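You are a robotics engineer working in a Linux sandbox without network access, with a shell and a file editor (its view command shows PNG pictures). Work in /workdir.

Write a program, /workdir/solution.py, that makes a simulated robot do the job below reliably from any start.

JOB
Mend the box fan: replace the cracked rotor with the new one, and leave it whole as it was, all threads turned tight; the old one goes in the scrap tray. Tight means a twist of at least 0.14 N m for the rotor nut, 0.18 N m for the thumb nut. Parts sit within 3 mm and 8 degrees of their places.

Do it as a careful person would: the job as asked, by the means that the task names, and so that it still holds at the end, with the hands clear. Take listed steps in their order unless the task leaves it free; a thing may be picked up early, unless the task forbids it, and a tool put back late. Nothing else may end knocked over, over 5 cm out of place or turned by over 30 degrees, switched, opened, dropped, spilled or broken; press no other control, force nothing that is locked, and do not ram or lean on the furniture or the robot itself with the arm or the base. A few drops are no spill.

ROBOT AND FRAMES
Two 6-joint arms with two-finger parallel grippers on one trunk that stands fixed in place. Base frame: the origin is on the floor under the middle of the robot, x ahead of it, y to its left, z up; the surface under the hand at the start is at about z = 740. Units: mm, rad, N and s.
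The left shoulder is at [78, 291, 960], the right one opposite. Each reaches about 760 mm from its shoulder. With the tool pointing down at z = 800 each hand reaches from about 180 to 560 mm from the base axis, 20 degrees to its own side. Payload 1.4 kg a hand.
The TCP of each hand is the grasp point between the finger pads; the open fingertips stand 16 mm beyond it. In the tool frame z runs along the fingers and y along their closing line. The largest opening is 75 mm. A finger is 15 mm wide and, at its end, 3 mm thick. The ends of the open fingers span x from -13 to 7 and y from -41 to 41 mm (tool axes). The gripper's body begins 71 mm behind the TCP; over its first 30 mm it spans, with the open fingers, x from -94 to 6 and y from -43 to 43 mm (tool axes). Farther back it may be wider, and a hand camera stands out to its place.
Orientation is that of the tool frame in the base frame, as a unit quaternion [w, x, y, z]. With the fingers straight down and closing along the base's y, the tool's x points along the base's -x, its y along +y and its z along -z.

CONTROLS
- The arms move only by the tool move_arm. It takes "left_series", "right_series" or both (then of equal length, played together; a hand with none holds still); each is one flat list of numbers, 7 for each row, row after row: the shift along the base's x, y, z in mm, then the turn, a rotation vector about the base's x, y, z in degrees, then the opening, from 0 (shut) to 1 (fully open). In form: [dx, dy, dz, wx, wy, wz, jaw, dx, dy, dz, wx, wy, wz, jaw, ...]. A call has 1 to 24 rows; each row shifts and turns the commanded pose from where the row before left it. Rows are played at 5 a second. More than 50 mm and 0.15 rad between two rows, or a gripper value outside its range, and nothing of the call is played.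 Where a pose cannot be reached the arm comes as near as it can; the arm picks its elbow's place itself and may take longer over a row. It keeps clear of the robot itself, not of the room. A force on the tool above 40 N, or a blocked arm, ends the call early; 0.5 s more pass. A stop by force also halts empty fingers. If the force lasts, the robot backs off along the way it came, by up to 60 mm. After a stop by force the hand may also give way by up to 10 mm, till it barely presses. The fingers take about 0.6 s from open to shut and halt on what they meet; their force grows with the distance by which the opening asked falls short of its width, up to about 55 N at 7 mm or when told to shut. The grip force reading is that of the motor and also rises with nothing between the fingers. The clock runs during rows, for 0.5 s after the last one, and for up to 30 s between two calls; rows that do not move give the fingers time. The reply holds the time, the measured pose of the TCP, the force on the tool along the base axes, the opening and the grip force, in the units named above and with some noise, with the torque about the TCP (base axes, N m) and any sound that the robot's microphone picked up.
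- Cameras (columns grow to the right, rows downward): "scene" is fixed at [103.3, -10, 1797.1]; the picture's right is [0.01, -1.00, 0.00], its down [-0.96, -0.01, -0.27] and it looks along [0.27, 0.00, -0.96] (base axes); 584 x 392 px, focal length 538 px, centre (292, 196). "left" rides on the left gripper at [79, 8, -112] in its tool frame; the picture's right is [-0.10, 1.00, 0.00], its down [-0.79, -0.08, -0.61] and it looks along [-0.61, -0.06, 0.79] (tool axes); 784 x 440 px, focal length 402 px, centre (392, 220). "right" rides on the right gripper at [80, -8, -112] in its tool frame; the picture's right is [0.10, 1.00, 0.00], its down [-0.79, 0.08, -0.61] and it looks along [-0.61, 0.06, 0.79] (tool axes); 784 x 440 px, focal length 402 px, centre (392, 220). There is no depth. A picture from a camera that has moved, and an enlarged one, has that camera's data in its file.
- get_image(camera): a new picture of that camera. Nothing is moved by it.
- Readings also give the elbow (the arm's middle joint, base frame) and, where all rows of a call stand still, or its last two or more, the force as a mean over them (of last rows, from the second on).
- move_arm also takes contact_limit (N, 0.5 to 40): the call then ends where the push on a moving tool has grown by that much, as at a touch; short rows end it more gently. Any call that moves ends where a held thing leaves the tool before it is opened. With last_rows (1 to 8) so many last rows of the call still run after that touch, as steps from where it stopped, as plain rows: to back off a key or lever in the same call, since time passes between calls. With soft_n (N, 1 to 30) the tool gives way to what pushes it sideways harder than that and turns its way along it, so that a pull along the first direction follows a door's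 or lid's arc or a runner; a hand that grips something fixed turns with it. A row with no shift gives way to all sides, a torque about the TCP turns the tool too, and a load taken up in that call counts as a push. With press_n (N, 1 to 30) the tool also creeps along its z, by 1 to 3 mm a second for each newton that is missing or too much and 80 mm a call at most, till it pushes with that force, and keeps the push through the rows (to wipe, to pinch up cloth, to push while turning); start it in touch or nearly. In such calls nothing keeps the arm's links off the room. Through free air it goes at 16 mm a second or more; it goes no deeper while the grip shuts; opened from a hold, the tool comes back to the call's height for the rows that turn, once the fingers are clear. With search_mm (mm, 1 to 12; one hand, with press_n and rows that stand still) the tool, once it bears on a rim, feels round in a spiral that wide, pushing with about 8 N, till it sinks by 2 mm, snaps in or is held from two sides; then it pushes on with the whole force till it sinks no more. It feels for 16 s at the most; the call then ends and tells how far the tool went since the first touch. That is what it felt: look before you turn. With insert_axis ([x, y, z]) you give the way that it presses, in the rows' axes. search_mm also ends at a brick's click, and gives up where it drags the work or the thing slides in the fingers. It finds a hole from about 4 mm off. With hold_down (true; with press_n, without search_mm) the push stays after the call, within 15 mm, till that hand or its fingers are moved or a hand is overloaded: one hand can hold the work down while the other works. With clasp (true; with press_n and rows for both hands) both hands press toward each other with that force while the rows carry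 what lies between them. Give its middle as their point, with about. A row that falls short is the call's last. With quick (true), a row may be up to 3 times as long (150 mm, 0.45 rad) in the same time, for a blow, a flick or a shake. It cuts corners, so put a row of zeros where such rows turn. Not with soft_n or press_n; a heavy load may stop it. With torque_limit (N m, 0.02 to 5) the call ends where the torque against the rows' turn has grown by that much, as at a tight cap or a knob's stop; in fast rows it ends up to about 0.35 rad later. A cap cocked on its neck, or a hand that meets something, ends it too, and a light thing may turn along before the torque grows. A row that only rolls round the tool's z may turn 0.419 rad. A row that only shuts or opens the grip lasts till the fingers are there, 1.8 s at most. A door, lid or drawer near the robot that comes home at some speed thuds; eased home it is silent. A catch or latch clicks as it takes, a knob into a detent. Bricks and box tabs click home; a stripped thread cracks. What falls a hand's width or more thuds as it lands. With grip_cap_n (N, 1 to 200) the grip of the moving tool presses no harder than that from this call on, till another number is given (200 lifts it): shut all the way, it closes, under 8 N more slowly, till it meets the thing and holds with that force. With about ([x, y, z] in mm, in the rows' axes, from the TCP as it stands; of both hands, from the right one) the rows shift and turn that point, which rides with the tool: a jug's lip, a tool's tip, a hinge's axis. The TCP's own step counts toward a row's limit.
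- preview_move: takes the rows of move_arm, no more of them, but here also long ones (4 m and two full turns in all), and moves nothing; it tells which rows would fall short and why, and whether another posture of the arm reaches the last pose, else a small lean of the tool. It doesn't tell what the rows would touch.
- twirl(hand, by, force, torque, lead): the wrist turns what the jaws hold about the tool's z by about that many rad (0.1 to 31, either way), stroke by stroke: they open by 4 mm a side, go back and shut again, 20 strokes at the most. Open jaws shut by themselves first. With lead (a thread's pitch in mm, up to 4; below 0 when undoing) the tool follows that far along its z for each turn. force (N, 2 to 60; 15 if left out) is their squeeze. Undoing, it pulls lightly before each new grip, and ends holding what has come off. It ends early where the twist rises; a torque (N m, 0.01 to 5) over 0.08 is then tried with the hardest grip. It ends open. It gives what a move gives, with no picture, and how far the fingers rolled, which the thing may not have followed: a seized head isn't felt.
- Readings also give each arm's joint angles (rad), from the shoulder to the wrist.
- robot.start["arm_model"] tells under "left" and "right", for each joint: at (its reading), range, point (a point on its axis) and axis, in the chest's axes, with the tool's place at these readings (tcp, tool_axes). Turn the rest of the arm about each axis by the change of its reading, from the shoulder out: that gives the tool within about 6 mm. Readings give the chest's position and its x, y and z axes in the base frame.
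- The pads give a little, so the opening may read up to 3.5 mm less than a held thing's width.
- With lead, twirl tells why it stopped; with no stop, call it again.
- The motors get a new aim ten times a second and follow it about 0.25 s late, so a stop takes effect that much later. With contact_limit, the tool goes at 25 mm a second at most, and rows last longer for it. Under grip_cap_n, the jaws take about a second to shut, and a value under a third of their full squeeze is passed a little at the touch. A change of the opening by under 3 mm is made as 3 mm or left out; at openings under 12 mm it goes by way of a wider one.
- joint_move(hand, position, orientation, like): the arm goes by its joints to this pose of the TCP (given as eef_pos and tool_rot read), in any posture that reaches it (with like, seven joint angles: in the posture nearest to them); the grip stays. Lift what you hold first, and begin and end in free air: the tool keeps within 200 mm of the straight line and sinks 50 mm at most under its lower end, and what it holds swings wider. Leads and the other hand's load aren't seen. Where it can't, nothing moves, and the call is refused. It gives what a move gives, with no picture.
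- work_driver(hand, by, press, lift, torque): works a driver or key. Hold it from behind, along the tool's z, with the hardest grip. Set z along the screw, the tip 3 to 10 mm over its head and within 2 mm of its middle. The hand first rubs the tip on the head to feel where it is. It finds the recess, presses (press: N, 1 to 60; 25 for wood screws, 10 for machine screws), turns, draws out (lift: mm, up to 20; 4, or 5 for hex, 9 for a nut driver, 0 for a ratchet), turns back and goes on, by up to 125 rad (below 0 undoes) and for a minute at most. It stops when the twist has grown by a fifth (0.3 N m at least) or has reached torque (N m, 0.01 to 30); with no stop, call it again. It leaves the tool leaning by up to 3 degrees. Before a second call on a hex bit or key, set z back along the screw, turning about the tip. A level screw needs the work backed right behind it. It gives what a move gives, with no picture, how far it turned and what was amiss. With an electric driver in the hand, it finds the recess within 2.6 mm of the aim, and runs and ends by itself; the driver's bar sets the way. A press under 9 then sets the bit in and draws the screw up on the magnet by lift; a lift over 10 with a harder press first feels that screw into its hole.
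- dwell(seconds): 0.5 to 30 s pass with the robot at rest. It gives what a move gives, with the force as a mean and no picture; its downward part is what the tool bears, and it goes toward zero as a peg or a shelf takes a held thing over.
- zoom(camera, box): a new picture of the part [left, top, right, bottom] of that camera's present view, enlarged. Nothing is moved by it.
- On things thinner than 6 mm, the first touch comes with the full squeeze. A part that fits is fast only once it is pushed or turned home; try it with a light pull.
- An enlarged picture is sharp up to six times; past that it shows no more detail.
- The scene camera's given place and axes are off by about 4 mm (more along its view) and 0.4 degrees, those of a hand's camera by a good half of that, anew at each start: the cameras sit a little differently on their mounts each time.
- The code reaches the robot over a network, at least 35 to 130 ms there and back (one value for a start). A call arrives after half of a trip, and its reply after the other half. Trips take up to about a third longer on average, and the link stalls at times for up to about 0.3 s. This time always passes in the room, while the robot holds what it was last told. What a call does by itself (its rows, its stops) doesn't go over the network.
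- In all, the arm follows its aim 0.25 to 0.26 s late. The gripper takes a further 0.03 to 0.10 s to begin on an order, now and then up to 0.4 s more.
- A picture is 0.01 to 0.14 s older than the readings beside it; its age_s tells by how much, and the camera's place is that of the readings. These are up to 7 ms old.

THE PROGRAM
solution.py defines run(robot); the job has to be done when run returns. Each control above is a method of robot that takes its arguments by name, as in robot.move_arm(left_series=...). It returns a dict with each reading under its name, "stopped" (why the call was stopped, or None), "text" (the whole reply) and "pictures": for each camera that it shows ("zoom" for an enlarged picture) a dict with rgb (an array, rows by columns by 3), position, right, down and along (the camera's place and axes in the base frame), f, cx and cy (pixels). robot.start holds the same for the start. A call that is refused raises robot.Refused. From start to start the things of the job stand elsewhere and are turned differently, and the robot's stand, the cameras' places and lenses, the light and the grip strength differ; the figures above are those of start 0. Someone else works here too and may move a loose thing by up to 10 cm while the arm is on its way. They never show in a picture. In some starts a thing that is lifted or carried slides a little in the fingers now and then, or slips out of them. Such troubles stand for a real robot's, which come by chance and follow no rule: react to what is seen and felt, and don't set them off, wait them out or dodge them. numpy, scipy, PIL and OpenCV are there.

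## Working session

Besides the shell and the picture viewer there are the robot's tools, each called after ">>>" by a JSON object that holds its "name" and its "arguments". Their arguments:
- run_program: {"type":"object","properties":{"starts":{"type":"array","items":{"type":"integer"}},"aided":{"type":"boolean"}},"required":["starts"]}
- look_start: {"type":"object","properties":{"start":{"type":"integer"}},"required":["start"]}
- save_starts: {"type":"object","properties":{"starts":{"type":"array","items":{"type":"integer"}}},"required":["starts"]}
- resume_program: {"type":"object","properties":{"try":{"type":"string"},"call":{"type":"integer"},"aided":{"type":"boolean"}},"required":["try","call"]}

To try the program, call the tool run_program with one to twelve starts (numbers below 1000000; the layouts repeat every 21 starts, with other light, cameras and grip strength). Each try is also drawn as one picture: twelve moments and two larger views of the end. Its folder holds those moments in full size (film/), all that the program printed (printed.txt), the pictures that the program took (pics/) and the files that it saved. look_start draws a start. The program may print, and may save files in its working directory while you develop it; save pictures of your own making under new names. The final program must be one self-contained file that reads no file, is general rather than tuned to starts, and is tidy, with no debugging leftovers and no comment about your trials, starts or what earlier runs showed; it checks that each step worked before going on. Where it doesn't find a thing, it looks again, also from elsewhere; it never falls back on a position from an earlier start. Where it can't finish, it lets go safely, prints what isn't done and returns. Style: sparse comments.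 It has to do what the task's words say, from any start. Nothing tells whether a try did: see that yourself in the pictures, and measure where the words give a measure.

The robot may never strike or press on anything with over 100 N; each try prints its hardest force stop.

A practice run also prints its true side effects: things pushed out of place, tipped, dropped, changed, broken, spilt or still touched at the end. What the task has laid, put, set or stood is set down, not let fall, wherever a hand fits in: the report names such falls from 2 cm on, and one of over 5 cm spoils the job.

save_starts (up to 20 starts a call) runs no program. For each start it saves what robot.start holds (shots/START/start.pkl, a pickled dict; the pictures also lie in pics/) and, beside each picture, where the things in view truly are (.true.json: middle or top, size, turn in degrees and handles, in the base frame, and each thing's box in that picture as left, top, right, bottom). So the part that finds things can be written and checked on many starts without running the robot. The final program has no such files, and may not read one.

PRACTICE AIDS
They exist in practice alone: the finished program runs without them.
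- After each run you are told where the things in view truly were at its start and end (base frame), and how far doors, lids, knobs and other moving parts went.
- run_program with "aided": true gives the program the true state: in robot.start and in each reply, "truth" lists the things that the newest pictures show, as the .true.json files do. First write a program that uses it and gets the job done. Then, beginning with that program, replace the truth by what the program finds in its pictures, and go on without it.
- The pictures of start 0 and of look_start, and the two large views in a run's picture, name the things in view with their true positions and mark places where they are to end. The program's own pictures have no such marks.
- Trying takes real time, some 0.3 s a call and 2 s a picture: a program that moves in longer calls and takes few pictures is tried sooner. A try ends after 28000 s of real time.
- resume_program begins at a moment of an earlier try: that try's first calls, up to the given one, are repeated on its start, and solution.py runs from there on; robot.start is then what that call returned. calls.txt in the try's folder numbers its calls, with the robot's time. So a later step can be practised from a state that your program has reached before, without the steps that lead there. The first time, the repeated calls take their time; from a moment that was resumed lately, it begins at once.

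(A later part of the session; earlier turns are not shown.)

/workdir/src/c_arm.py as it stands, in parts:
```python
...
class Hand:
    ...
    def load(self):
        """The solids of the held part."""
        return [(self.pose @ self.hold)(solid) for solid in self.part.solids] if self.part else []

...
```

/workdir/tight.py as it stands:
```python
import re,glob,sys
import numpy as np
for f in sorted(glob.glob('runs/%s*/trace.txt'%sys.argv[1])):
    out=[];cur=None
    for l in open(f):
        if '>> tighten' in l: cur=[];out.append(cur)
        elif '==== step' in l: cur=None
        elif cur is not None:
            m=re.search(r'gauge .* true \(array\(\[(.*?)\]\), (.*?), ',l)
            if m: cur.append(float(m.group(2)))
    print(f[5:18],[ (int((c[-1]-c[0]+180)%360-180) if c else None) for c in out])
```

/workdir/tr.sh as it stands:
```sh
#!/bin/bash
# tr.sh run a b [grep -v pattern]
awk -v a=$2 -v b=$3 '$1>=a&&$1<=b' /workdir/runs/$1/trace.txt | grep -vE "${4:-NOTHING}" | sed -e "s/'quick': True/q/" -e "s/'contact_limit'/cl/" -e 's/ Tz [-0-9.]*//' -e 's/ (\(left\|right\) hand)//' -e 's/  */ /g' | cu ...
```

>>> {"name": "run_program", "arguments": {"starts": [222,223,224,225,226,227,228,229,230,231,232,233], "aided": true}}

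```text
start 222: the program ran to its end; ended at 1492 s after 875 calls; force stops 0; side effects: none; picture: runs/036_start222/film.png
truly, at the start (base frame, mm): new rotor middle [367.0, 334.0, 751.0], turned 116.0 degrees; wire guard middle [358.0, 110.0, 807.0], turned -90.0 degrees; rotor nut middle [358.0, 110.0, 792.0], turned -90.0 degrees; thumb nut middle [301.0, 167.0, 813.0], turned -90.0 degrees; thumb nut middle [415.0, 167.0, 813.0], turned -90.0 degrees; thumb nut middle [301.0, 53.0, 813.0], turned -90.0 degrees; thumb nut middle [415.0, 53.0, 813.0], turned -90.0 degrees; cracked rotor middle [358.0, 110.0, 773.0], turned -90.0 degrees; scrap tray top [418.0, -190.0, 744.0], turned -90.0 degrees; box fan case middle [358.0, 110.0, 781.0], turned -90.0 degrees; scrap tray middle [418.0, -190.0, 757.0], turned -90.0 degrees; box fan leaflet middle [662.0, 3.0, 873.0], turned -89.0 degrees
truly, at the end (base frame, mm): new rotor middle [358.0, 109.0, 773.0], turned 77.0 degrees; wire guard middle [358.0, 110.0, 807.0], turned -90.0 degrees; rotor nut middle [358.0, 110.0, 792.0], turned -81.0 degrees; thumb nut middle [300.0, 166.0, 813.0], turned -114.0 degrees; thumb nut middle [414.0, 167.0, 813.0], turned -111.0 degrees; thumb nut middle [301.0, 52.0, 813.0], turned -163.0 degrees; thumb nut middle [415.0, 53.0, 813.0], turned -71.0 degrees; cracked rotor middle [418.0, -192.0, 755.0], turned -124.0 degrees; scrap tray top [418.0, -190.0, 744.0], turned -90.0 degrees; scrap tray middle [418.0, -190.0, 757.0], turned -90.0 degrees; box fan case middle [358.0, 110.0, 781.0], turned -90.0 degrees
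The fan is mended.
calls 875 t 1491.8 real 1817

start 223: the program ran to its end; ended at 1418 s after 875 calls; force stops 0; side effects: none; picture: runs/036_start223/film.png
truly, at the start (base frame, mm): new rotor middle [364.0, 128.0, 751.0], turned 141.0 degrees; wire guard middle [358.0, -40.0, 807.0], turned -90.0 degrees; rotor nut middle [358.0, -40.0, 792.0], turned -90.0 degrees; thumb nut middle [301.0, 17.0, 813.0], turned -90.0 degrees; thumb nut middle [415.0, 17.0, 813.0], turned -90.0 degrees; thumb nut middle [301.0, -97.0, 813.0], turned -90.0 degrees; thumb nut middle [415.0, -97.0, 813.0], turned -90.0 degrees; cracked rotor middle [358.0, -40.0, 773.0], turned -90.0 degrees; scrap tray top [418.0, -340.0, 744.0], turned -90.0 degrees; box fan case middle [358.0, -40.0, 781.0], turned -90.0 degrees; box fan leaflet middle [584.0, 11.0, 873.0], turned -86.0 degrees; scrap tray middle [418.0, -340.0, 757.0], turned -90.0 degrees
truly, at the end (base frame, mm): new rotor middle [358.0, -40.0, 773.0], turned -180.0 degrees; wire guard middle [356.0, -41.0, 807.0], turned -90.0 degrees; rotor nut middle [357.0, -41.0, 792.0], turned 11.0 degrees; thumb nut middle [300.0, 16.0, 813.0], turned -110.0 degrees; thumb nut middle [414.0, 16.0, 813.0], turned -107.0 degrees; thumb nut middle [300.0, -98.0, 813.0], turned -104.0 degrees; thumb nut middle [414.0, -98.0, 813.0], turned -106.0 degrees; cracked rotor middle [420.0, -340.0, 755.0], turned -139.0 degrees; scrap tray top [418.0, -340.0, 744.0], turned -90.0 degrees; scrap tray middle [418.0, -340.0, 757.0], turned -90.0 degrees; box fan case middle [357.0, -41.0, 781.0], turned -90.0 degrees
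The fan is mended.
calls 875 t 1418.4 real 1792

start 224: the program ran to its end; ended at 1500 s after 928 calls; force stops 0; side effects: none; picture: runs/036_start224/film.png
truly, at the start (base frame, mm): new rotor middle [323.0, 263.0, 751.0], turned -16.0 degrees; wire guard middle [408.0, 60.0, 807.0], turned -90.0 degrees; rotor nut middle [408.0, 60.0, 792.0], turned -90.0 degrees; thumb nut middle [351.0, 117.0, 813.0], turned -90.0 degrees; thumb nut middle [465.0, 117.0, 813.0], turned -90.0 degrees; thumb nut middle [351.0, 3.0, 813.0], turned -90.0 degrees; thumb nut middle [465.0, 3.0, 813.0], turned -90.0 degrees; cracked rotor middle [408.0, 60.0, 773.0], turned -90.0 degrees; scrap tray top [468.0, -240.0, 744.0], turned -90.0 degrees; box fan case middle [408.0, 60.0, 781.0], turned -90.0 degrees; scrap tray middle [468.0, -240.0, 757.0], turned -90.0 degrees; box fan leaflet middle [677.0, 78.0, 873.0], turned -89.0 degrees
truly, at the end (base frame, mm): new rotor middle [407.0, 60.0, 773.0], turned -45.0 degrees; wire guard middle [407.0, 60.0, 807.0], turned -90.0 degrees; rotor nut middle [408.0, 60.0, 792.0], turned -84.0 degrees; thumb nut middle [350.0, 116.0, 813.0], turned -115.0 degrees; thumb nut middle [464.0, 117.0, 813.0], turned -112.0 degrees; thumb nut middle [351.0, 2.0, 813.0], turned 171.0 degrees; thumb nut middle [465.0, 3.0, 813.0], turned -133.0 degrees; cracked rotor middle [471.0, -240.0, 755.0], turned -125.0 degrees; scrap tray top [468.0, -240.0, 744.0], turned -90.0 degrees; scrap tray middle [468.0, -240.0, 757.0], turned -90.0 degrees; box fan case middle [408.0, 60.0, 781.0], turned -90.0 degrees
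  [call 739, t 1195, step 13] Trouble: the second thumb nut is not where it was
The fan is mended.
calls 928 t 1500.2 real 1852

start 225: the program ran to its end; ended at 1512 s after 942 calls; force stops 0; side effects: none; picture: runs/036_start225/film.png
truly, at the start (base frame, mm): new rotor middle [523.0, 147.0, 751.0], turned -35.0 degrees; wire guard middle [458.0, -40.0, 807.0], turned -90.0 degrees; rotor nut middle [458.0, -40.0, 792.0], turned -90.0 degrees; thumb nut middle [401.0, 17.0, 813.0], turned -90.0 degrees; thumb nut middle [515.0, 17.0, 813.0], turned -90.0 degrees; thumb nut middle [401.0, -97.0, 813.0], turned -90.0 degrees; thumb nut middle [515.0, -97.0, 813.0], turned -90.0 degrees; cracked rotor middle [458.0, -40.0, 773.0], turned -90.0 degrees; scrap tray top [518.0, -340.0, 744.0], turned -90.0 degrees; box fan case middle [458.0, -40.0, 781.0], turned -90.0 degrees; scrap tray middle [518.0, -340.0, 757.0], turned -90.0 degrees
truly, at the end (base frame, mm): new rotor middle [457.0, -41.0, 773.0], turned -52.0 degrees; wire guard middle [457.0, -40.0, 807.0], turned -90.0 degrees; rotor nut middle [457.0, -41.0, 792.0], turned -79.0 degrees; thumb nut middle [400.0, 16.0, 813.0], turned -107.0 degrees; thumb nut middle [514.0, 16.0, 813.0], turned -174.0 degrees; thumb nut middle [400.0, -98.0, 813.0], turned -106.0 degrees; thumb nut middle [514.0, -98.0, 813.0], turned 174.0 degrees; cracked rotor middle [520.0, -339.0, 755.0], turned -127.0 degrees; scrap tray top [518.0, -340.0, 744.0], turned -90.0 degrees; scrap tray middle [518.0, -340.0, 757.0], turned -90.0 degrees; box fan case middle [457.0, -41.0, 781.0], turned -90.0 degrees
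The fan is mended.
calls 942 t 1512.2 real 1936

start 226: the program ran to its end; ended at 1455 s after 939 calls; force stops 0; side effects: none; picture: runs/036_start226/film.png
truly, at the start (base frame, mm): new rotor middle [350.0, 169.0, 751.0], turned -150.0 degrees; wire guard middle [358.0, -40.0, 807.0], turned -90.0 degrees; rotor nut middle [358.0, -40.0, 792.0], turned -90.0 degrees; thumb nut middle [301.0, 17.0, 813.0], turned -90.0 degrees; thumb nut middle [415.0, 17.0, 813.0], turned -90.0 degrees; thumb nut middle [301.0, -97.0, 813.0], turned -90.0 degrees; thumb nut middle [415.0, -97.0, 813.0], turned -90.0 degrees; cracked rotor middle [358.0, -40.0, 773.0], turned -90.0 degrees; scrap tray top [418.0, -340.0, 744.0], turned -90.0 degrees; scrap tray middle [418.0, -340.0, 757.0], turned -90.0 degrees; box fan case middle [358.0, -40.0, 781.0], turned -90.0 degrees; box fan leaflet middle [646.0, 35.0, 873.0], turned -90.0 degrees
truly, at the end (base frame, mm): new rotor middle [358.0, -40.0, 773.0], turned 177.0 degrees; wire guard middle [357.0, -41.0, 807.0], turned -90.0 degrees; rotor nut middle [358.0, -40.0, 792.0], turned -79.0 degrees; thumb nut middle [301.0, 17.0, 813.0], turned -108.0 degrees; thumb nut middle [415.0, 17.0, 813.0], turned -107.0 degrees; thumb nut middle [300.0, -97.0, 813.0], turned -111.0 degrees; thumb nut middle [414.0, -97.0, 813.0], turned -108.0 degrees; cracked rotor middle [417.0, -340.0, 755.0], turned -137.0 degrees; scrap tray top [418.0, -340.0, 744.0], turned -90.0 degrees; scrap tray middle [418.0, -340.0, 757.0], turned -90.0 degrees; box fan case middle [358.0, -40.0, 781.0], turned -90.0 degrees
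  [call 403, t 686, step 8] Trouble: the new rotor is not where it was
The fan is mended.
calls 939 t 1455.4 real 1820

start 227: the program ran to its end; ended at 1572 s after 974 calls; force stops 0; side effects: none; picture: runs/036_start227/film.png
truly, at the start (base frame, mm): new rotor middle [503.0, 279.0, 751.0], turned 80.0 degrees; wire guard middle [408.0, 110.0, 807.0], turned -90.0 degrees; rotor nut middle [408.0, 110.0, 792.0], turned -90.0 degrees; thumb nut middle [351.0, 167.0, 813.0], turned -90.0 degrees; thumb nut middle [465.0, 167.0, 813.0], turned -90.0 degrees; thumb nut middle [351.0, 53.0, 813.0], turned -90.0 degrees; thumb nut middle [465.0, 53.0, 813.0], turned -90.0 degrees; cracked rotor middle [408.0, 110.0, 773.0], turned -90.0 degrees; scrap tray top [468.0, -190.0, 744.0], turned -90.0 degrees; box fan case middle [408.0, 110.0, 781.0], turned -90.0 degrees; scrap tray middle [468.0, -190.0, 757.0], turned -90.0 degrees; box fan leaflet middle [710.0, 83.0, 873.0], turned -92.0 degrees
truly, at the end (base frame, mm): new rotor middle [407.0, 109.0, 773.0], turned 54.0 degrees; wire guard middle [408.0, 109.0, 807.0], turned -90.0 degrees; rotor nut middle [408.0, 109.0, 792.0], turned -47.0 degrees; thumb nut middle [350.0, 166.0, 813.0], turned -121.0 degrees; thumb nut middle [464.0, 166.0, 813.0], turned -111.0 degrees; thumb nut middle [351.0, 52.0, 813.0], turned 177.0 degrees; thumb nut middle [465.0, 52.0, 813.0], turned -178.0 degrees; cracked rotor middle [468.0, -191.0, 755.0], turned -122.0 degrees; scrap tray top [468.0, -190.0, 744.0], turned -90.0 degrees; box fan case middle [408.0, 109.0, 781.0], turned -90.0 degrees; scrap tray middle [468.0, -190.0, 757.0], turned -90.0 degrees
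  [call 443, t 768, step 9] Trouble: the rotor nut is not where it was
  [call 456, t 782, step 9] Trouble: a pose is out of reach
  [call 477, t 810, step 9] Trouble: a pose is out of reach
The fan is mended.
calls 974 t 1572.0 real 1889

start 228: the program ran to its end; ended at 1496 s after 929 calls; force stops 0; side effects: none; picture: runs/036_start228/film.png
truly, at the start (base frame, mm): new rotor middle [381.0, 89.0, 751.0], turned -142.0 degrees; wire guard middle [458.0, -90.0, 807.0], turned -90.0 degrees; rotor nut middle [458.0, -90.0, 792.0], turned -90.0 degrees; thumb nut middle [401.0, -33.0, 813.0], turned -90.0 degrees; thumb nut middle [515.0, -33.0, 813.0], turned -90.0 degrees; thumb nut middle [401.0, -147.0, 813.0], turned -90.0 degrees; thumb nut middle [515.0, -147.0, 813.0], turned -90.0 degrees; cracked rotor middle [458.0, -90.0, 773.0], turned -90.0 degrees; scrap tray top [518.0, -390.0, 744.0], turned -90.0 degrees; box fan case middle [458.0, -90.0, 781.0], turned -90.0 degrees; scrap tray middle [518.0, -390.0, 757.0], turned -90.0 degrees
truly, at the end (base frame, mm): new rotor middle [458.0, -91.0, 773.0], turned -152.0 degrees; wire guard middle [458.0, -90.0, 807.0], turned -90.0 degrees; rotor nut middle [457.0, -91.0, 792.0], turned -84.0 degrees; thumb nut middle [400.0, -34.0, 813.0], turned -108.0 degrees; thumb nut middle [514.0, -34.0, 813.0], turned 141.0 degrees; thumb nut middle [401.0, -148.0, 813.0], turned -101.0 degrees; thumb nut middle [515.0, -148.0, 813.0], turned -105.0 degrees; cracked rotor middle [519.0, -390.0, 755.0], turned -128.0 degrees; scrap tray top [518.0, -390.0, 744.0], turned -90.0 degrees; scrap tray middle [518.0, -390.0, 757.0], turned -90.0 degrees; box fan case middle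 [457.0, -91.0, 781.0], turned -90.0 degrees
The fan is mended.
calls 929 t 1496.1 real 1878

start 229: the program ran to its end; ended at 1426 s after 902 calls; force stops 0; side effects: none; picture: runs/036_start229/film.png
truly, at the start (base frame, mm): new rotor middle [363.0, 255.0, 751.0], turned -137.0 degrees; wire guard middle [358.0, 60.0, 807.0], turned -90.0 degrees; rotor nut middle [358.0, 60.0, 792.0], turned -90.0 degrees; thumb nut middle [301.0, 117.0, 813.0], turned -90.0 degrees; thumb nut middle [415.0, 117.0, 813.0], turned -90.0 degrees; thumb nut middle [301.0, 3.0, 813.0], turned -90.0 degrees; thumb nut middle [415.0, 3.0, 813.0], turned -90.0 degrees; cracked rotor middle [358.0, 60.0, 773.0], turned -90.0 degrees; scrap tray top [418.0, -240.0, 744.0], turned -90.0 degrees; box fan case middle [358.0, 60.0, 781.0], turned -90.0 degrees; scrap tray middle [418.0, -240.0, 757.0], turned -90.0 degrees; box fan leaflet middle [656.0, -43.0, 873.0], turned -94.0 degrees
truly, at the end (base frame, mm): new rotor middle [358.0, 60.0, 773.0], turned -168.0 degrees; wire guard middle [358.0, 60.0, 807.0], turned -90.0 degrees; rotor nut middle [358.0, 60.0, 792.0], turned -77.0 degrees; thumb nut middle [300.0, 116.0, 813.0], turned -110.0 degrees; thumb nut middle [414.0, 117.0, 813.0], turned -105.0 degrees; thumb nut middle [301.0, 2.0, 813.0], turned -158.0 degrees; thumb nut middle [415.0, 3.0, 813.0], turned -46.0 degrees; cracked rotor middle [418.0, -241.0, 755.0], turned -128.0 degrees; scrap tray top [418.0, -240.0, 744.0], turned -90.0 degrees; scrap tray middle [418.0, -240.0, 757.0], turned -90.0 degrees; box fan case middle [358.0, 60.0, 781.0], turned -90.0 degrees
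  [call 524, t 855, step 10] Trouble: the guard is not where it was
The fan is mended.
calls 902 t 1426.0 real 1815

start 230: the program ran to its end; ended at 1666 s after 992 calls; force stops 0; side effects: none; picture: runs/036_start230/film.png
truly, at the start (base frame, mm): new rotor middle [487.0, 184.0, 751.0], turned -91.0 degrees; wire guard middle [458.0, 10.0, 807.0], turned -90.0 degrees; rotor nut middle [458.0, 10.0, 792.0], turned -90.0 degrees; thumb nut middle [401.0, 67.0, 813.0], turned -90.0 degrees; thumb nut middle [515.0, 67.0, 813.0], turned -90.0 degrees; thumb nut middle [401.0, -47.0, 813.0], turned -90.0 degrees; thumb nut middle [515.0, -47.0, 813.0], turned -90.0 degrees; cracked rotor middle [458.0, 10.0, 773.0], turned -90.0 degrees; scrap tray top [518.0, -290.0, 744.0], turned -90.0 degrees; box fan case middle [458.0, 10.0, 781.0], turned -90.0 degrees; scrap tray middle [518.0, -290.0, 757.0], turned -90.0 degrees
truly, at the end (base frame, mm): new rotor middle [458.0, 10.0, 773.0], turned -110.0 degrees; wire guard middle [457.0, 10.0, 807.0], turned -90.0 degrees; rotor nut middle [458.0, 10.0, 792.0], turned -83.0 degrees; thumb nut middle [401.0, 67.0, 813.0], turned -112.0 degrees; thumb nut middle [515.0, 67.0, 813.0], turned 41.0 degrees; thumb nut middle [401.0, -47.0, 813.0], turned -119.0 degrees; thumb nut middle [515.0, -47.0, 813.0], turned -177.0 degrees; cracked rotor middle [519.0, -291.0, 755.0], turned -124.0 degrees; scrap tray top [518.0, -290.0, 744.0], turned -90.0 degrees; scrap tray middle [518.0, -290.0, 757.0], turned -90.0 degrees; box fan case middle [458.0, 10.0, 781.0], turned -90.0 degrees
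  [call 205, t 402, step 3] Trouble: stopped in row 4 (right hand): the held thing left the tool; the commanded pose is now the measured one
The fan is mended.
calls 992 t 1666.2 real 2109

start 231: the program ran to its end; ended at 1382 s after 857 calls; force stops 0; side effects: none; picture: runs/036_start231/film.png
truly, at the start (base frame, mm): new rotor middle [364.0, 324.0, 751.0], turned -42.0 degrees; wire guard middle [358.0, 10.0, 807.0], turned -90.0 degrees; rotor nut middle [358.0, 10.0, 792.0], turned -90.0 degrees; thumb nut middle [301.0, 67.0, 813.0], turned -90.0 degrees; thumb nut middle [415.0, 67.0, 813.0], turned -90.0 degrees; thumb nut middle [301.0, -47.0, 813.0], turned -90.0 degrees; thumb nut middle [415.0, -47.0, 813.0], turned -90.0 degrees; cracked rotor middle [358.0, 10.0, 773.0], turned -90.0 degrees; scrap tray top [418.0, -290.0, 744.0], turned -90.0 degrees; box fan case middle [358.0, 10.0, 781.0], turned -90.0 degrees; scrap tray middle [418.0, -290.0, 757.0], turned -90.0 degrees; box fan leaflet middle [663.0, 91.0, 873.0], turned -76.0 degrees
truly, at the end (base frame, mm): new rotor middle [357.0, 10.0, 773.0], turned -91.0 degrees; wire guard middle [357.0, 10.0, 807.0], turned -90.0 degrees; rotor nut middle [357.0, 9.0, 792.0], turned -83.0 degrees; thumb nut middle [300.0, 66.0, 813.0], turned -109.0 degrees; thumb nut middle [414.0, 67.0, 813.0], turned -108.0 degrees; thumb nut middle [301.0, -48.0, 813.0], turned -106.0 degrees; thumb nut middle [415.0, -47.0, 813.0], turned -108.0 degrees; cracked rotor middle [420.0, -290.0, 755.0], turned -135.0 degrees; scrap tray top [418.0, -290.0, 744.0], turned -90.0 degrees; scrap tray middle [418.0, -290.0, 757.0], turned -90.0 degrees; box fan case middle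 [357.0, 9.0, 781.0], turned -90.0 degrees
The fan is mended.
calls 857 t 1381.5 real 1737

start 232: the program ran to its end; ended at 1470 s after 887 calls; force stops 0; side effects: none; picture: runs/036_start232/film.png
truly, at the start (base frame, mm): new rotor middle [418.0, 445.0, 751.0], turned -68.0 degrees; wire guard middle [458.0, 110.0, 807.0], turned -90.0 degrees; thumb nut middle [401.0, 167.0, 813.0], turned -90.0 degrees; thumb nut middle [515.0, 167.0, 813.0], turned -90.0 degrees; thumb nut middle [401.0, 53.0, 813.0], turned -90.0 degrees; thumb nut middle [515.0, 53.0, 813.0], turned -90.0 degrees; cracked rotor middle [458.0, 110.0, 773.0], turned -90.0 degrees; scrap tray top [518.0, -190.0, 744.0], turned -90.0 degrees; box fan case middle [458.0, 110.0, 781.0], turned -90.0 degrees; scrap tray middle [518.0, -190.0, 757.0], turned -90.0 degrees
truly, at the end (base frame, mm): new rotor middle [457.0, 109.0, 773.0], turned -116.0 degrees; wire guard middle [457.0, 109.0, 807.0], turned -90.0 degrees; rotor nut middle [458.0, 110.0, 792.0], turned -81.0 degrees; thumb nut middle [400.0, 166.0, 813.0], turned -111.0 degrees; thumb nut middle [514.0, 167.0, 813.0], turned -115.0 degrees; thumb nut middle [401.0, 52.0, 813.0], turned 167.0 degrees; thumb nut middle [515.0, 53.0, 813.0], turned 167.0 degrees; cracked rotor middle [519.0, -191.0, 755.0], turned -121.0 degrees; scrap tray top [518.0, -190.0, 744.0], turned -90.0 degrees; scrap tray middle [518.0, -190.0, 757.0], turned -90.0 degrees; box fan case middle [458.0, 110.0, 781.0], turned -90.0 degrees
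The fan is mended.
calls 887 t 1470.3 real 1819

start 233: the program ran to its end; ended at 1451 s after 866 calls; force stops 0; side effects: none; picture: runs/036_start233/film.png
truly, at the start (base frame, mm): new rotor middle [368.0, 110.0, 751.0], turned -25.0 degrees; wire guard middle [458.0, -90.0, 807.0], turned -90.0 degrees; rotor nut middle [458.0, -90.0, 792.0], turned -90.0 degrees; thumb nut middle [401.0, -33.0, 813.0], turned -90.0 degrees; thumb nut middle [515.0, -33.0, 813.0], turned -90.0 degrees; thumb nut middle [401.0, -147.0, 813.0], turned -90.0 degrees; thumb nut middle [515.0, -147.0, 813.0], turned -90.0 degrees; cracked rotor middle [458.0, -90.0, 773.0], turned -90.0 degrees; scrap tray top [518.0, -390.0, 744.0], turned -90.0 degrees; scrap tray middle [518.0, -390.0, 757.0], turned -90.0 degrees; box fan case middle [458.0, -90.0, 781.0], turned -90.0 degrees
truly, at the end (base frame, mm): new rotor middle [458.0, -90.0, 773.0], turned -38.0 degrees; wire guard middle [458.0, -90.0, 807.0], turned -90.0 degrees; rotor nut middle [457.0, -90.0, 792.0], turned -78.0 degrees; thumb nut middle [400.0, -34.0, 813.0], turned -111.0 degrees; thumb nut middle [514.0, -33.0, 813.0], turned -128.0 degrees; thumb nut middle [401.0, -148.0, 813.0], turned -111.0 degrees; thumb nut middle [515.0, -147.0, 813.0], turned -155.0 degrees; cracked rotor middle [520.0, -388.0, 755.0], turned -128.0 degrees; scrap tray top [518.0, -390.0, 744.0], turned -90.0 degrees; scrap tray middle [518.0, -390.0, 757.0], turned -90.0 degrees; box fan case middle [457.0, -90.0, 781.0], turned -90.0 degrees
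The fan is mended.
calls 866 t 1450.8 real 1793
```

```bash
cd /workdir; python tight.py 036; W=300 ./tr.sh 036_start227 440 500 | head -90
```

```text
036_start222/ [-1, -26, -25, -30, -28]
036_start223/ [0, -27, -25, -29, -26]
036_start224/ [0, -25, -26, -29, -27]
036_start225/ [-1, -28, -25, -27, -27]
036_start226/ [-2, -26, -26, -28, -27]
036_start227/ [-2, -27, -24, -42, -27]
036_start228/ [-1, -31, -25, -29, -27]
036_start229/ [0, -25, -26, -29, -29]
036_start230/ [-2, -43, -25, -29, -32]
036_start231/ [-1, -26, -25, -29, -27]
036_start232/ [-1, -27, -25, -28, -44]
036_start233/ [-1, -26, -26, -28, -28]
 440 764.4 mv l 2 [ 0.5 0. 79.1 0.1 -0.2 0. ] jaw 45 F [-2.9 1.7 -1. ] gap 45.7 0.0 
 441 767.0 mv l 8 [-65.9 184.5 -60.7 0. 0.5 28. ] jaw 50 {q} F [0.4 0.4 2.4] gap 49.6 0.0 
 443 768.2 look l at [-68.2 192.5 64.9] yaw 1 True 150/160 innov [0.2 0.4 0.3] [-0. -0.1 0.1]
 443 768.2 follow False 0/74 0/74 rotor nut at [-67.8 192.6 0.5] yaw 24.1 tilt 0.0
 443 768.2 !! TROUBLE the rotor nut is not where it was
 443 768.2 >> recover
 444 769.5 mv l 1 [0. 0. 0. 0. 0. 0.] jaw 50 F [-0.8 -0.2 1. ] gap 49.6 0.0 
 445 770.8 mv l 2 [-0.9 -0.7 1. 0.1 -0.1 -0.1] jaw 60 F [-1.1 0.5 0.4] gap 59.7 0.0 
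 446 771.8 mv l 2 [ 0.9 -0.6 57.1 0. -0. -0. ] jaw 60 F [ 2.7 -0.4 -1.8] gap 59.7 0.0 
 447 772.6 mv r 1 [0. 0. 0. 0. 0. 0.] jaw 52 F [-0.4 0.4 -1. ] gap 52.5 0.2 
 448 773.9 mv r 2 [ 1.7 0.8 -0.6 -0. 0.1 -0.1] jaw 62 F [-2.1 -1.1 -1.1] gap 62.6 0.0 
 448 773.9 >> put_on rotor nut
 448 773.9 >> search rotor nut
 449 774.9 mv r 1 [-3.7 -2.5 2.2 0. -0.3 0.3] jaw 62 {q} F [ 0.3 1.3 -1.5] gap 62.6 0.1 
 450 776.1 mv l 2 [-37.6 2.8 50.5 0.3 10.6 -0.2] jaw 60 {q} F [-3.6 -1.1 -1. ] gap 59.7 0.1 
 452 777.3 look l at [-106.1 192.5 168.7] yaw 1 True 246/255 innov [ 0.2 -0.3 -0.2] [-0. 0.2 0. ]
 452 777.3 >> examine [-116.3 239.8 8. ]
 453 779.2 mv l 4 [-33.9 113.5 -47.7 -13.4 -21. -61.7] jaw 60 {q} F [-2.7 -3.4 -1.2] gap 59.7 0.0 
 455 780.4 look l at [-144.4 304.1 121.6] yaw -62 True 276/301 innov [0.2 0.8 0.1] [-0.3 -0. 0.4]
 456 782.4 mv l 7 [ 0.9 -132.3 -3.9 4.9 8.5 133.9] jaw 60 {q} F [2.1 0. 1. ] gap 59.7 0.0 ["left hand out of reach, approached as far as the arm can: row 4 (row 4: the arm would meet the robot's body; short by 4.0 mm and 0.07 rad)"]
 456 782.4 !! TROUBLE a pose is out of reach
 456 782.4 >> recover
 457 783.2 mv l 1 [0. 0. 0. 0. 0. 0.] jaw 60 F [ 1.6 -0.1 0. ] gap 59.7 0.1 
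 458 784.3 mv l 2 [ 0. -0.1 0. -0.2 -0. -0.3] jaw 70 F [-0.1 -0.2 -1.9] gap 69.7 0.1 
 459 785.1 mv r 1 [0. 0. 0. 0. 0. 0.] jaw 62 F [ 0.1 0. -0.9] gap 62.6 0.1 
 460 786.4 mv r 2 [ 1.4 0.3 -0. -0.1 0.1 -0.2] jaw 73 F [-1.3 0.5 -1.8] gap 72.6 0.1 
 460 786.4 >> put_on rotor nut
 460 786.4 >> search rotor nut
 461 787.4 mv r 1 [-2.7 -0.8 0.2 0.1 -0.2 0.4] jaw 73 {q} F [2.4 0.5 2. ] gap 72.6 0.1 
 462 788.5 mv l 2 [ 35. -37.9 53.6 -0.2 20.3 -9.8] jaw 70 {q} F [-2.3 0.5 -0.9] gap 69.7 0.0 
 464 789.6 look l at [-109.5 197.2 167.8] yaw 1 True 232/241 innov [ 0. -0.4 0. ] [-0. -0.1 -0.1]
 464 789.6 >> examine [-119. 237.5 8. ]
 465 791.8 mv l 4 [-34.5 108.6 -47. -13.4 -20.5 -62.3] jaw 70 {q} F [-0.2 -1.3 1.1] gap 69.7 0.0 
 467 792.9 look l at [-144.7 304.2 122.1] yaw -63 True 283/312 innov [ 0.5 0.4 -0.3] [-0.2 -0.2 -0.1]
 468 795.9 mv l 9 [ 18.3 -137.5 -3.3 14. 15.6 148.7] jaw 70 {q} F [-2.8 1.8 -0.3] gap 69.7 0.0 
 470 797.1 look l at [-127.6 165.1 124.3] yaw 87 False 0/0 innov [-0.5 0.2 -0.3] [ 0.1 -0.1 0.1]
 470 797.1 examine True rotor nut at [-124. 237.9 0.7] yaw -4.3 tilt 0.1 | est-true [1. 0.9 1.2] yaw -51.0 tilt 0 head 127
 470 797.1 >> pick rotor nut left 15 -18.0
 471 804.1 mv l 9 [ -1.6 70.7 -60.4 -9. 2.2 -105.2] jaw 50 {q} F [0. 1.1 2.4] gap 49.6 0.1 
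 473 805.2 look l at [-124.3 235.7 59.7] yaw -18 True 93/101 innov [-0.5 0. -0.5] [-0.1 0.1 0.4]
 473 805.2 follow True 69/74 69/74 rotor nut at [-124.4 238.5 1. ] yaw -4.3 tilt 0.0 | est-true [0.6 1.5 1.5] yaw -51.0 tilt 0
 474 806.4 mv l 1 [ 0. 2.1 -27.2 0.1 -0.1 -0.2] jaw 50 F [-0.7 -0.1 2.5] gap 49.6 0.1 
 476 807.5 look l at [-125. 239.4 34.2] yaw -18 False 31/35 31/35 27/35 innov [-0. 0.1 -0.2] [-0. 0. -0.]
 476 807.5 follow True 69/76 69/76 rotor nut at [-125. 239.4 1.7] yaw -4.3 tilt 0.0 | est-true [0. 2.4 2.2] yaw -51.0 tilt 0
 477 809.5 mv l 5 [ -0.6 0.8 -21. 0. -0. 0. ] jaw 50 {cl: 14.0} F [ 0.9 -0.3 -0.2] gap 49.6 0.1 ["left hand out of reach, approached as far as the arm can: row 4 (row 4: the arm would meet the robot's body; short by 4.0 mm and 0.0 rad)"]
 477 809.5 !! TROUBLE a pose is out of reach
 477 809.5 >> recover
 478 810.3 mv l 1 [0. 0. 0. 0. 0. 0.] jaw 50 F [ 0.4 1. -0.3] gap 49.6 0.0 
 479 811.5 mv l 2 [-0.1 -0. 0. -0. 0. 0. ] jaw 60 F [ 0.9 0.5 -1.4] gap 59.7 0.0 
 480 812.8 mv l 3 [ 0.7 -0.3 96.2 0. -0.1 0. ] jaw 60 F [-0.1 -1. -1.4] gap 59.7 0.1 
 481 813.7 mv r 1 [0. 0. 0. 0. 0. 0.] jaw 73 F [ 0.5 -0.2 0.1] gap 72.6 0.0 
 482 814.7 mv r 2 [ 0.1 0.5 -0.3 -0.1 0.1 0. ] jaw 75 F [-1. 0.3 -0.9] gap 72.6 0.0 
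 482 814.7 >> put_on rotor nut
 482 814.7 >> pick rotor nut left 15 -32.6
 483 816.0 mv r 1 [-0.5 -1. 0.3 0.2 -0.2 -0.1] jaw 75 {q} F [2.8 0.5 1.7] gap 72.6 0.1 
 484 817.8 mv l 4 [ 0.1 0.1 -59.3 -0.5 -0.8 -14.6] jaw 50 {q} F [-0.7 0.3 2.1] gap 49.6 0.0 
 486 818.9 look l at [-123.8 238.5 59.5] yaw -33 False 25/30 innov [-0. 0. -0.3] [ 0. 0. -0.]
 486 818.9 follow True 67/74 68/74 rotor nut at [-124.1 238.9 1.7] yaw -4.3 tilt 0.0 | est-true [0.9 1.9 2.2] yaw -51.0 tilt 0
 487 820.1 mv l 1 [ 0.2 -0.1 -26.5 0.1 0.2 0. ] jaw 50 F [-0.4 0.6 1.2] gap 49.6 0.1 
 489 821.2 look l at [-124.6 239.5 34.8] yaw -32 False 22/22 innov [-0. 0. 0.] [ 0. -0. -0.]
 489 821.2 follow True 66/76 66/76 rotor nut at [-124.7 239.7 1.6] yaw -4.3 tilt 0.0 | est-true [0.3 2.7 2.1] yaw -51.0 tilt 0
 490 823.1 mv l 5 [ -0.5 0.8 -21.9 0. -0. 0. ] jaw 50 {cl: 14.0} F [ 0. -0.4 1.3] gap 49.6 0.0 
 492 824.3 look l at [-123.4 239.8 13.5] yaw -32 False 0/4 innov [-0.1 0. 0. ] [ 0. -0. -0.]
 492 824.3 follow True 67/75 67/75 rotor nut at [-125. 239.9 1.8] yaw -4.3 tilt 0.1 | est-true [-0. 2.9 2.3] yaw -51.0 tilt 0
 493 825.4 mv l 1 [-1.2 0.1 -0.8 0.1 0.2 -0. ] jaw 50 F [ 0.3 -0.8 0.6] gap 49.6 0.1 
 494 826.6 mv l 2 [0. 0. 0. 0. 0. 0.] jaw 22 F [0.2 0. 0.3] gap 26.0 27.5 
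 495 827.5 mv l 1 [ 0.2 -0.7 24.1 -0.1 -0.2 0.1] jaw 22 F [ 0.4 -0.9 -3.2] gap 26.0 27.4 
 497 828.6 look l at [-124.6 239.3 35.1] yaw -32 False 26/30 innov [ 0.1 0.1 -0. ] [ 0.1 -0. 0.1]
 497 828.6 inspect True 38/38 hold [-0.5 0. 0.7] [ 0. -0.] rotor nut at [-124.9 239.7 25.3] yaw -4.1 tilt 0.0 | est-true [0.1 2.7 1.8] yaw -51.0 tilt 0
 497 828.6 >> insert left
 498 829.9 mv l 2 [ 0.4 0.2 84.8 0.1 0.1 0.2] jaw 22 F [ 0.3 0.1 -2.2] gap 26.0 27.8 
 499 832.0 mv l 6 [ 122.9 -232.3 0.3 1.9 1.5 4.7] jaw 22 {'quick': False} F [-4.7 2.5 0.1] gap 26.0 27.6 
```

```bash
cd /workdir && W=220 ./tr.sh 036_start230 198 260 | head -90
```

```text
 198 395.8 mv r 2 [-0.4 -0.2 6.7 -0.2 0.2 0. ] jaw 20 {cl: 15.0} F [ 0.2 -0.3 -1.8] gap 23.9 51.0 
 200 396.9 look r at [-57.5 -57.7 88.5] yaw 51 True 169/199 innov [ 0.7 -0.1 0.4] [-0.1 -0. -0.1]
 201 398.2 mv r 2 [-0. 0.2 6.3 0. -0. 0. ] jaw 20 {cl: 15.0} F [ 4.3 3.8 -1.8] gap 23.9 51.5 
 203 399.4 look r at [-56.8 -57.5 94.7] yaw 51 True 170/199 innov [ 0.4 -0.3 -0.2] [-0. -0. -0.]
 203 399.4 inspect True 32/36 hold [ 1.3 -0. 0.7] [-0.5 0. ] third thumb nut at [-55.8 -56.4 81.4] yaw -1.6 tilt 0.5 | est-true [1.1 0.5 0.4] yaw -78.0 tilt 0
 203 399.4 >> park right
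 204 400.6 mv r 1 [ 0.1 -0.3 26.2 -0.1 0.1 -0. ] jaw 20 F [-0.6 -0.4 -3. ] gap 23.9 51.5 
 205 402.4 mv r 4 [-75.8 1.8 -54.2 -0.9 0.1 -8. ] jaw 20 {'quick': False} F [-3. -1.2 0.1] gap 19.3 0.0 ['stopped in row 4: the held thing left the tool; the commanded pose is now the measured one']
 205 402.4 !! TROUBLE stopped in row 4: the held thing left the tool; the commanded pose is now the measured one
 205 402.4 >> recover
 206 403.2 mv l 1 [0. 0. 0. 0. 0. 0.] jaw 42 F [-0.2 -0.5 -0.3] gap 41.9 0.0 
 207 404.5 mv l 2 [-0.4 -0.1 -1.5 -0.3 -0.2 0.2] jaw 52 F [ 2.7 -0.5 1.8] gap 51.9 0.0 
 208 405.3 mv r 1 [0. 0. 0. 0. 0. 0.] jaw 20 F [-0.4 -0.8 0.9] gap 19.3 0.0 
 209 406.5 mv r 2 [-0.1 0.1 0.2 0. 0. 0. ] jaw 29 F [ 0.3 0.1 -2.1] gap 29.3 0.0 
 210 407.6 mv r 2 [-0.2 -0.1 51.9 -0. 0. -0. ] jaw 29 F [ 0.6 -0.3 -3.7] gap 29.3 0.1 
 210 407.6 >> take_off third thumb nut
 210 407.6 >> search third thumb nut
 211 408.4 mv l 1 [ 1. 0.2 3.1 0.7 0.3 -0.2] jaw 52 {q} F [-2.1 -0.2 -1.6] gap 51.9 0.0 
 212 409.6 mv r 2 [-28.2 -24.4 49.8 -6.2 6.8 0.1] jaw 29 {q} F [ 3.3 2.4 -1.3] gap 29.3 0.1 
 214 410.7 look r at [-161.7 -81.7 168.1] yaw 43 True 158/172 innov [ 0.7 -0.3 -0.3] [-0.1 0. -0.2]
 214 410.7 >> examine [-129.2 -47.4 14. ]
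 215 412.9 mv r 5 [-14.3 88.2 -48.1 -4.1 -20.9 -88.8] jaw 29 {q} F [-2.5 -4.3 -0.2] gap 29.3 0.0 
 217 414.0 look r at [-177.1 5.6 122.4] yaw -46 True 170/199 innov [-1.6 1.2 -0.2] [0.2 0.2 0.2]
 218 416.6 mv r 7 [ 42.4 -126.9 -3.3 4.7 4.3 134.7] jaw 29 {q} F [-1.8 -1. -1.9] gap 29.3 0.1 
 220 417.7 look r at [-132.1 -117.5 123.2] yaw 88 True 184/210 innov [-0. -1.1 -0.1] [-0.2 -0.1 0.1]
 221 419.3 mv r 3 [52.9 20.3 2.1 1.7 0.7 45.2] jaw 29 {q} F [-5.4 -2.2 -0.1] gap 29.3 0.0 
 223 420.4 look r at [-83.2 -97.5 123.9] yaw -227 True 75/114 75/114 80/116 innov [1.5 1.6 1.4] [ 0.1 -0.3 -0.1]
 223 420.4 examine True third thumb nut at [-131.5 -52.8 0.6] yaw -1.5 tilt 0.0 | est-true [ 0.5 -0.8 0.6] yaw -99.0 tilt 0 head 53
 223 420.4 >> pick third thumb nut right 15 43.0
 224 435.6 mv r 8 [-50.9 44.3 -58.9 -12.6 -1.6 -89.7] jaw 48 {q} F [0.7 0.4 0.9] gap 48.3 0.0 
 226 436.7 look r at [-129.8 -52.6 65.5] yaw 43 True 136/161 innov [ 0.4 -1.5 -0.3] [-0.1 0.1 -0. ]
 226 436.7 follow True 51/64 51/64 third thumb nut at [-131.9 -52.8 1. ] yaw -1.5 tilt 0.0 | est-true [ 0.1 -0.8 1. ] yaw -99.0 tilt 0
 227 438.0 mv r 1 [ -1.3 0.8 -27.8 0.1 -0.2 -0. ] jaw 48 F [-1.8 -1.3 1.9] gap 48.3 0.1 
 229 439.1 look r at [-132.1 -53.4 37.1] yaw 43 True 71/83 innov [-0.3 -0.1 -0.1] [0.1 0.1 0. ]
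 229 439.1 follow True 54/69 54/69 third thumb nut at [-132.2 -52.6 1. ] yaw -1.5 tilt 0.1 | est-true [-0.2 -0.6 1. ] yaw -99.0 tilt 0
 230 441.2 mv r 5 [ -0. 0.4 -22.1 0. -0. -0. ] jaw 48 {cl: 14.0} F [ 0.1 -0.4 1.8] gap 48.3 0.1 
 232 442.3 look r at [-132.8 -53.4 14.3] yaw 43 True 41/45 innov [-0.2 -0.2 -0.4] [-0. 0. -0.]
 232 442.3 follow True 54/70 54/70 third thumb nut at [-132.7 -53. 1.1] yaw -1.5 tilt 0.0 | est-true [-0.7 -1. 1.1] yaw -99.0 tilt 0
 233 444.3 mv r 2 [0. 0. 0. 0. 0. 0.] jaw 20 F [-0.6 -0.3 1.1] gap 23.9 51.3 
 234 445.2 mv r 1 [-0.5 -1.3 24.2 -0.1 0.1 0.2] jaw 20 F [-1. -0.8 -1.4] gap 23.9 51.8 
 236 446.3 look r at [-134. -54.9 35.4] yaw 43 True 67/80 innov [-0.4 -0.1 -0.1] [-0. 0. 0.1]
 236 446.3 inspect True 33/34 hold [ 0.6 -0. 0.7] [-0.4 -0. ] third thumb nut at [-133.5 -54.5 22. ] yaw -1.4 tilt 0.4 | est-true [-0.5 -0.5 1. ] yaw -99.0 tilt 0
 236 446.3 >> park right
 237 447.6 mv r 1 [ 0.6 -1.6 29.3 -0.3 0.3 -0.5] jaw 20 {'quick': False} F [ 0.3 0.4 -2.2] gap 23.9 52.2 
 239 448.7 look r at [-133.9 -55.5 65.7] yaw 43 True 113/131 innov [-0.6 0.4 -0.2] [-0. -0. 0.3]
 239 448.7 inspect True 34/34 hold [ 0.7 -0. 0.5] [ 0.1 -0.1] third thumb nut at [-133.4 -55. 52.2] yaw -1.6 tilt 0.1 | est-true [ 0.6 -0. 1.2] yaw -99.0 tilt 1
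 239 448.7 >> set_down right [330. -50. 740.] 42.8
 240 449.9 mv r 1 [ 1.2 0.1 -41.5 -0.1 0. -0.3] jaw 20 F [-1.6 -0.9 1.3] gap 23.9 52.1 
 242 451.0 look r at [-134.4 -53.7 28.2] yaw 43 True 50/55 50/55 45/55 innov [-2.5 -0. -0.2] [ 0.4 0.1 -0.1]
 242 451.0 inspect True 34/34 hold [ 0.6 -0.1 0.6] [-0.5 -0.4] third thumb nut at [-133.9 -53.2 14.8] yaw -1.7 tilt 0.6 | est-true [-1.9 -0.3 1.8] yaw -99.0 tilt 1
 243 453.6 mv r 9 [ 2.1 -1.3 -24.6 -0.6 0.1 -0.2] jaw 20 {cl: 10.0} F [-1.4 -0.2 2.3] gap 23.9 52.2 ["stopped in row 7: the force on the tool changed by as much as was asked; the commanded pose now lies on the row's line
 244 454.9 mv r 5 [ 1.9 0.2 -11.9 -0.2 -0.2 -0. ] jaw 20 {cl: 10.0} F [0.6 0.8 1.1] gap 23.9 51.6 ["stopped in row 3: the force on the tool changed by as much as was asked; the commanded pose now lies on the row's line, 
 245 456.1 mv r 2 [0. 0. 0. 0. 0. 0.] jaw 42 F [-1.1 -1. 0. ] gap 41.9 0.2 
 245 456.1 let go third thumb nut [-133.9 -54.8 2.1]
 245 456.1 ==== step 4 take_off fourth thumb nut real 556
 245 456.1 >> take_off fourth thumb nut
 245 456.1 >> loosen fourth thumb nut
 246 459.3 mv r 3 [ 0.2 -0.5 106.1 -0. -0.1 -0. ] jaw 42 F [-0.3 -1.4 -2.6] gap 41.9 0.0 
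 247 461.6 mv r 6 [190.1 -3.8 -0.5 11.7 -3.3 45.8] jaw 35 {q} F [-5.7 -1.7 0.3] gap 34.9 0.2 
 249 462.9 look r at [ 58.9 -62. 124.3] yaw 88 True 176/214 innov [ 0.3 -2.4 -2.6] [-0.6 0. -0.4]
 250 464.1 mv r 1 [ -1.2 3.2 -25.8 0.4 0.4 0.4] jaw 35 {q} F [1. 0.4 1.7] gap 34.9 0.0 
 251 464.9 mv r 1 [0.1 0. 0.1 0. 0. 1. ] jaw 35 {q} F [7.4 2.5 0. ] gap 34.9 0.1 
 253 466.1 look r at [ 58.5 -59.8 95.5] yaw 89 True 175/209 innov [-0.2 0.3 -0.9] [-0.1 -0. -0. ]
 254 468.2 mv r 6 [ -3.8 4.6 -0.2 -5. -1.8 -118.8] jaw 35 {q} F [-8.2 -6.2 -1.1] gap 34.9 0.1 
 256 469.3 look r at [ 57. -57.2 96.2] yaw -29 True 56/57 innov [ 0.4 -0.3 0.2] [-0.1 -0. 0.1]
 257 471.0 mv r 4 [ -0. 0.9 -20. 0.1 -0.1 0. ] jaw 35 {cl: 14.0} F [-7.6 -5.2 0. ] gap 34.9 0.2 
 258 471.9 mv r 1 [ 1.1 -0.6 0.9 0.1 -0.1 -0.2] jaw 35 F [-5.6 -4. -0.5] gap 34.9 0.0 
 260 473.0 look r at [ 57.2 -56.6 76.9] yaw -29 True 61/61 innov [0.2 0.4 0.2] [-0. -0. 0.1]
 260 473.0 gauge 0.23 count 0.00 74/74 true (array([ 56., -57., 73.]), -90.0, 0)
```

```bash
cd /workdir && cat /tmp/inj.py; for s in 126 127 128 130 131 132 133 137 138 141 142 143; do echo "== $s"; grep -h "INJECT" runs/034_start$s/trace.txt; tail -2 runs/034_start$s/printed.txt | cut -c1-100 | head -1; python - <<EOF
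import pickle,numpy as np
L=pickle.load(open('runs/034_start$s/log.pkl','rb'))
last={}
for l in L:
    for t in l['truth']:
        if 'centre' in t and t['name']!='thumb nut': last[t['name']]=t
c=np.array(last['box fan case']['centre'])*[1,1,0]+[0,0,740]
print('   ',[(k,(np.array(t['centre'])-c).round().tolist(),t['yaw'],t['tilt']) for k,t in last.items() if k in('wire guard','new rotor','cracked rotor','rotor nut') and t['tilt']>2])
EOF
done
```

```text
INJECT = {364:[(1,'spot'),(8,'risen'),(11,'lifted'),(13,'over')], 418:[(1,'lifted'),(9,'risen'),(10,'over')], 368:[(2,'lifted'),(7,'halfway'),(9,'over')],
 509:[(5,'spot'),(8,'lifted'),(14,'over')], 416:[(5,'lifted'),(11,'risen'),(12,'halfway')], 302:[(6,'lifted'),(10,'risen'),(11,'over')], 327:[(7,'lifted'),(9,'lifted'),(12,'over')],
 610:[(6,'spot'),(8,'halfway'),(14,'risen')], 523:[(3,'risen'),(10,'lifted')], 350:[(4,'spot'),(7,'spot'),(10,'halfway')], 503:[(6,'risen'),(9,'halfway')], 367:[(7,'risen'),(8,'over')]}
== 126
  89  150.0 ## INJECT drop spot first thumb nut [ 30.7 153.5  69.9]
 463  783.6 ## INJECT drop risen new rotor [  3.9 314.4 120.7]
 657 1038.0 ## INJECT drop lifted first thumb nut [ 31.6 151.7  36.6]
 881 1394.8 ## INJECT drop over second thumb nut [-56.1  56.6 122.5]
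The fan is mended.
    []
== 127
  86  149.7 ## INJECT drop lifted first thumb nut [57.4 57.9 94. ]
 635 1031.1 ## INJECT drop risen rotor nut [-123.3   18.2  124.9]
 749 1212.0 ## INJECT drop over guard [ -0.1  -3.3 122.3]
Not done: fit the guard; fit the first thumb nut; fit the third thumb nut; fit the second thumb nut;
    []
== 128
 154  261.4 ## INJECT drop lifted second thumb nut [-56.   57.   95.3]

    []
== 130
 318  546.6 ## INJECT drop spot guard [-47.3 364.8  65.3]
 465  753.0 ## INJECT drop lifted new rotor [ 48.3 196.8  46.5]
 941 1446.7 ## INJECT drop over fourth thumb nut [ 57.7 -55.  122.9]
Not done: fit the fourth thumb nut
    []
== 131
 294  520.3 ## INJECT drop lifted guard [-0.9  0.8 92.3]
 649  983.3 ## INJECT drop risen first thumb nut [ 52.5 275.4 120.1]
 780 1175.2 ## INJECT drop halfway third thumb nut [ -56.6 -107.3  118.9]
The fan is mended.
    []
== 132
 344  633.0 ## INJECT drop lifted rotor nut [ 0.2  0.4 70.7]
 591  936.0 ## INJECT drop risen guard [  3.9 442.6 120.6]
 650  999.6 ## INJECT drop over first thumb nut [ 57.2  56.6 120.8]
The fan is mended.
    []
== 133
 409  706.2 ## INJECT drop lifted cracked rotor [-0.7  0.2 84.4]
 535  851.5 ## INJECT drop lifted rotor nut [-187.8    6.8   36.2]
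 764 1190.6 ## INJECT drop over third thumb nut [-57.  -56.8 121.3]
The fan is mended.
    []
== 137
 363  639.3 ## INJECT drop spot rotor nut [-131.4    2.3   65.9]
 461  754.5 ## INJECT drop halfway new rotor [ 78.4 136.5 116.6]
Not done: fit the new rotor; fit the rotor nut; fit the guard; fit the first thumb nut; fit the thir
    [('new rotor', [78.0, 136.0, 21.0], -78.0, 10)]
== 138
 372  641.9 ## INJECT drop risen cracked rotor [  1.8   0.6 120.8]
 438  713.0 ## INJECT drop over new rotor [  1.6   1.5 123.8]
Not done: fit the new rotor; fit the rotor nut; fit the guard; fit the first thumb nut; fit the thir
    [('new rotor', [-11.0, 12.0, 57.0], 70.0, 40)]
== 141
 214  382.6 ## INJECT drop risen third thumb nut [-58.4 -57.2 120.5]
Not done: take off the third thumb nut; take off the fourth thumb nut; take off the guard; take off 
    []
== 142
 257  511.5 ## INJECT drop spot fourth thumb nut [  42.2 -144.2   71.7]
 421  763.9 ## INJECT drop spot cracked rotor [  59.7 -301.2   87.1]
 606 1015.7 ## INJECT drop halfway guard [ 14.6 216.9 119.4]
The fan is mended.
    []
== 143
 341  645.3 ## INJECT drop risen rotor nut [  2.    1.7 121.1]
Not done: take off the rotor nut; lay the cracked rotor in the scrap tray; fit the new rotor; fit th
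    [('rotor nut', [43.0, 31.0, 46.0], -53.0, 88)]
```

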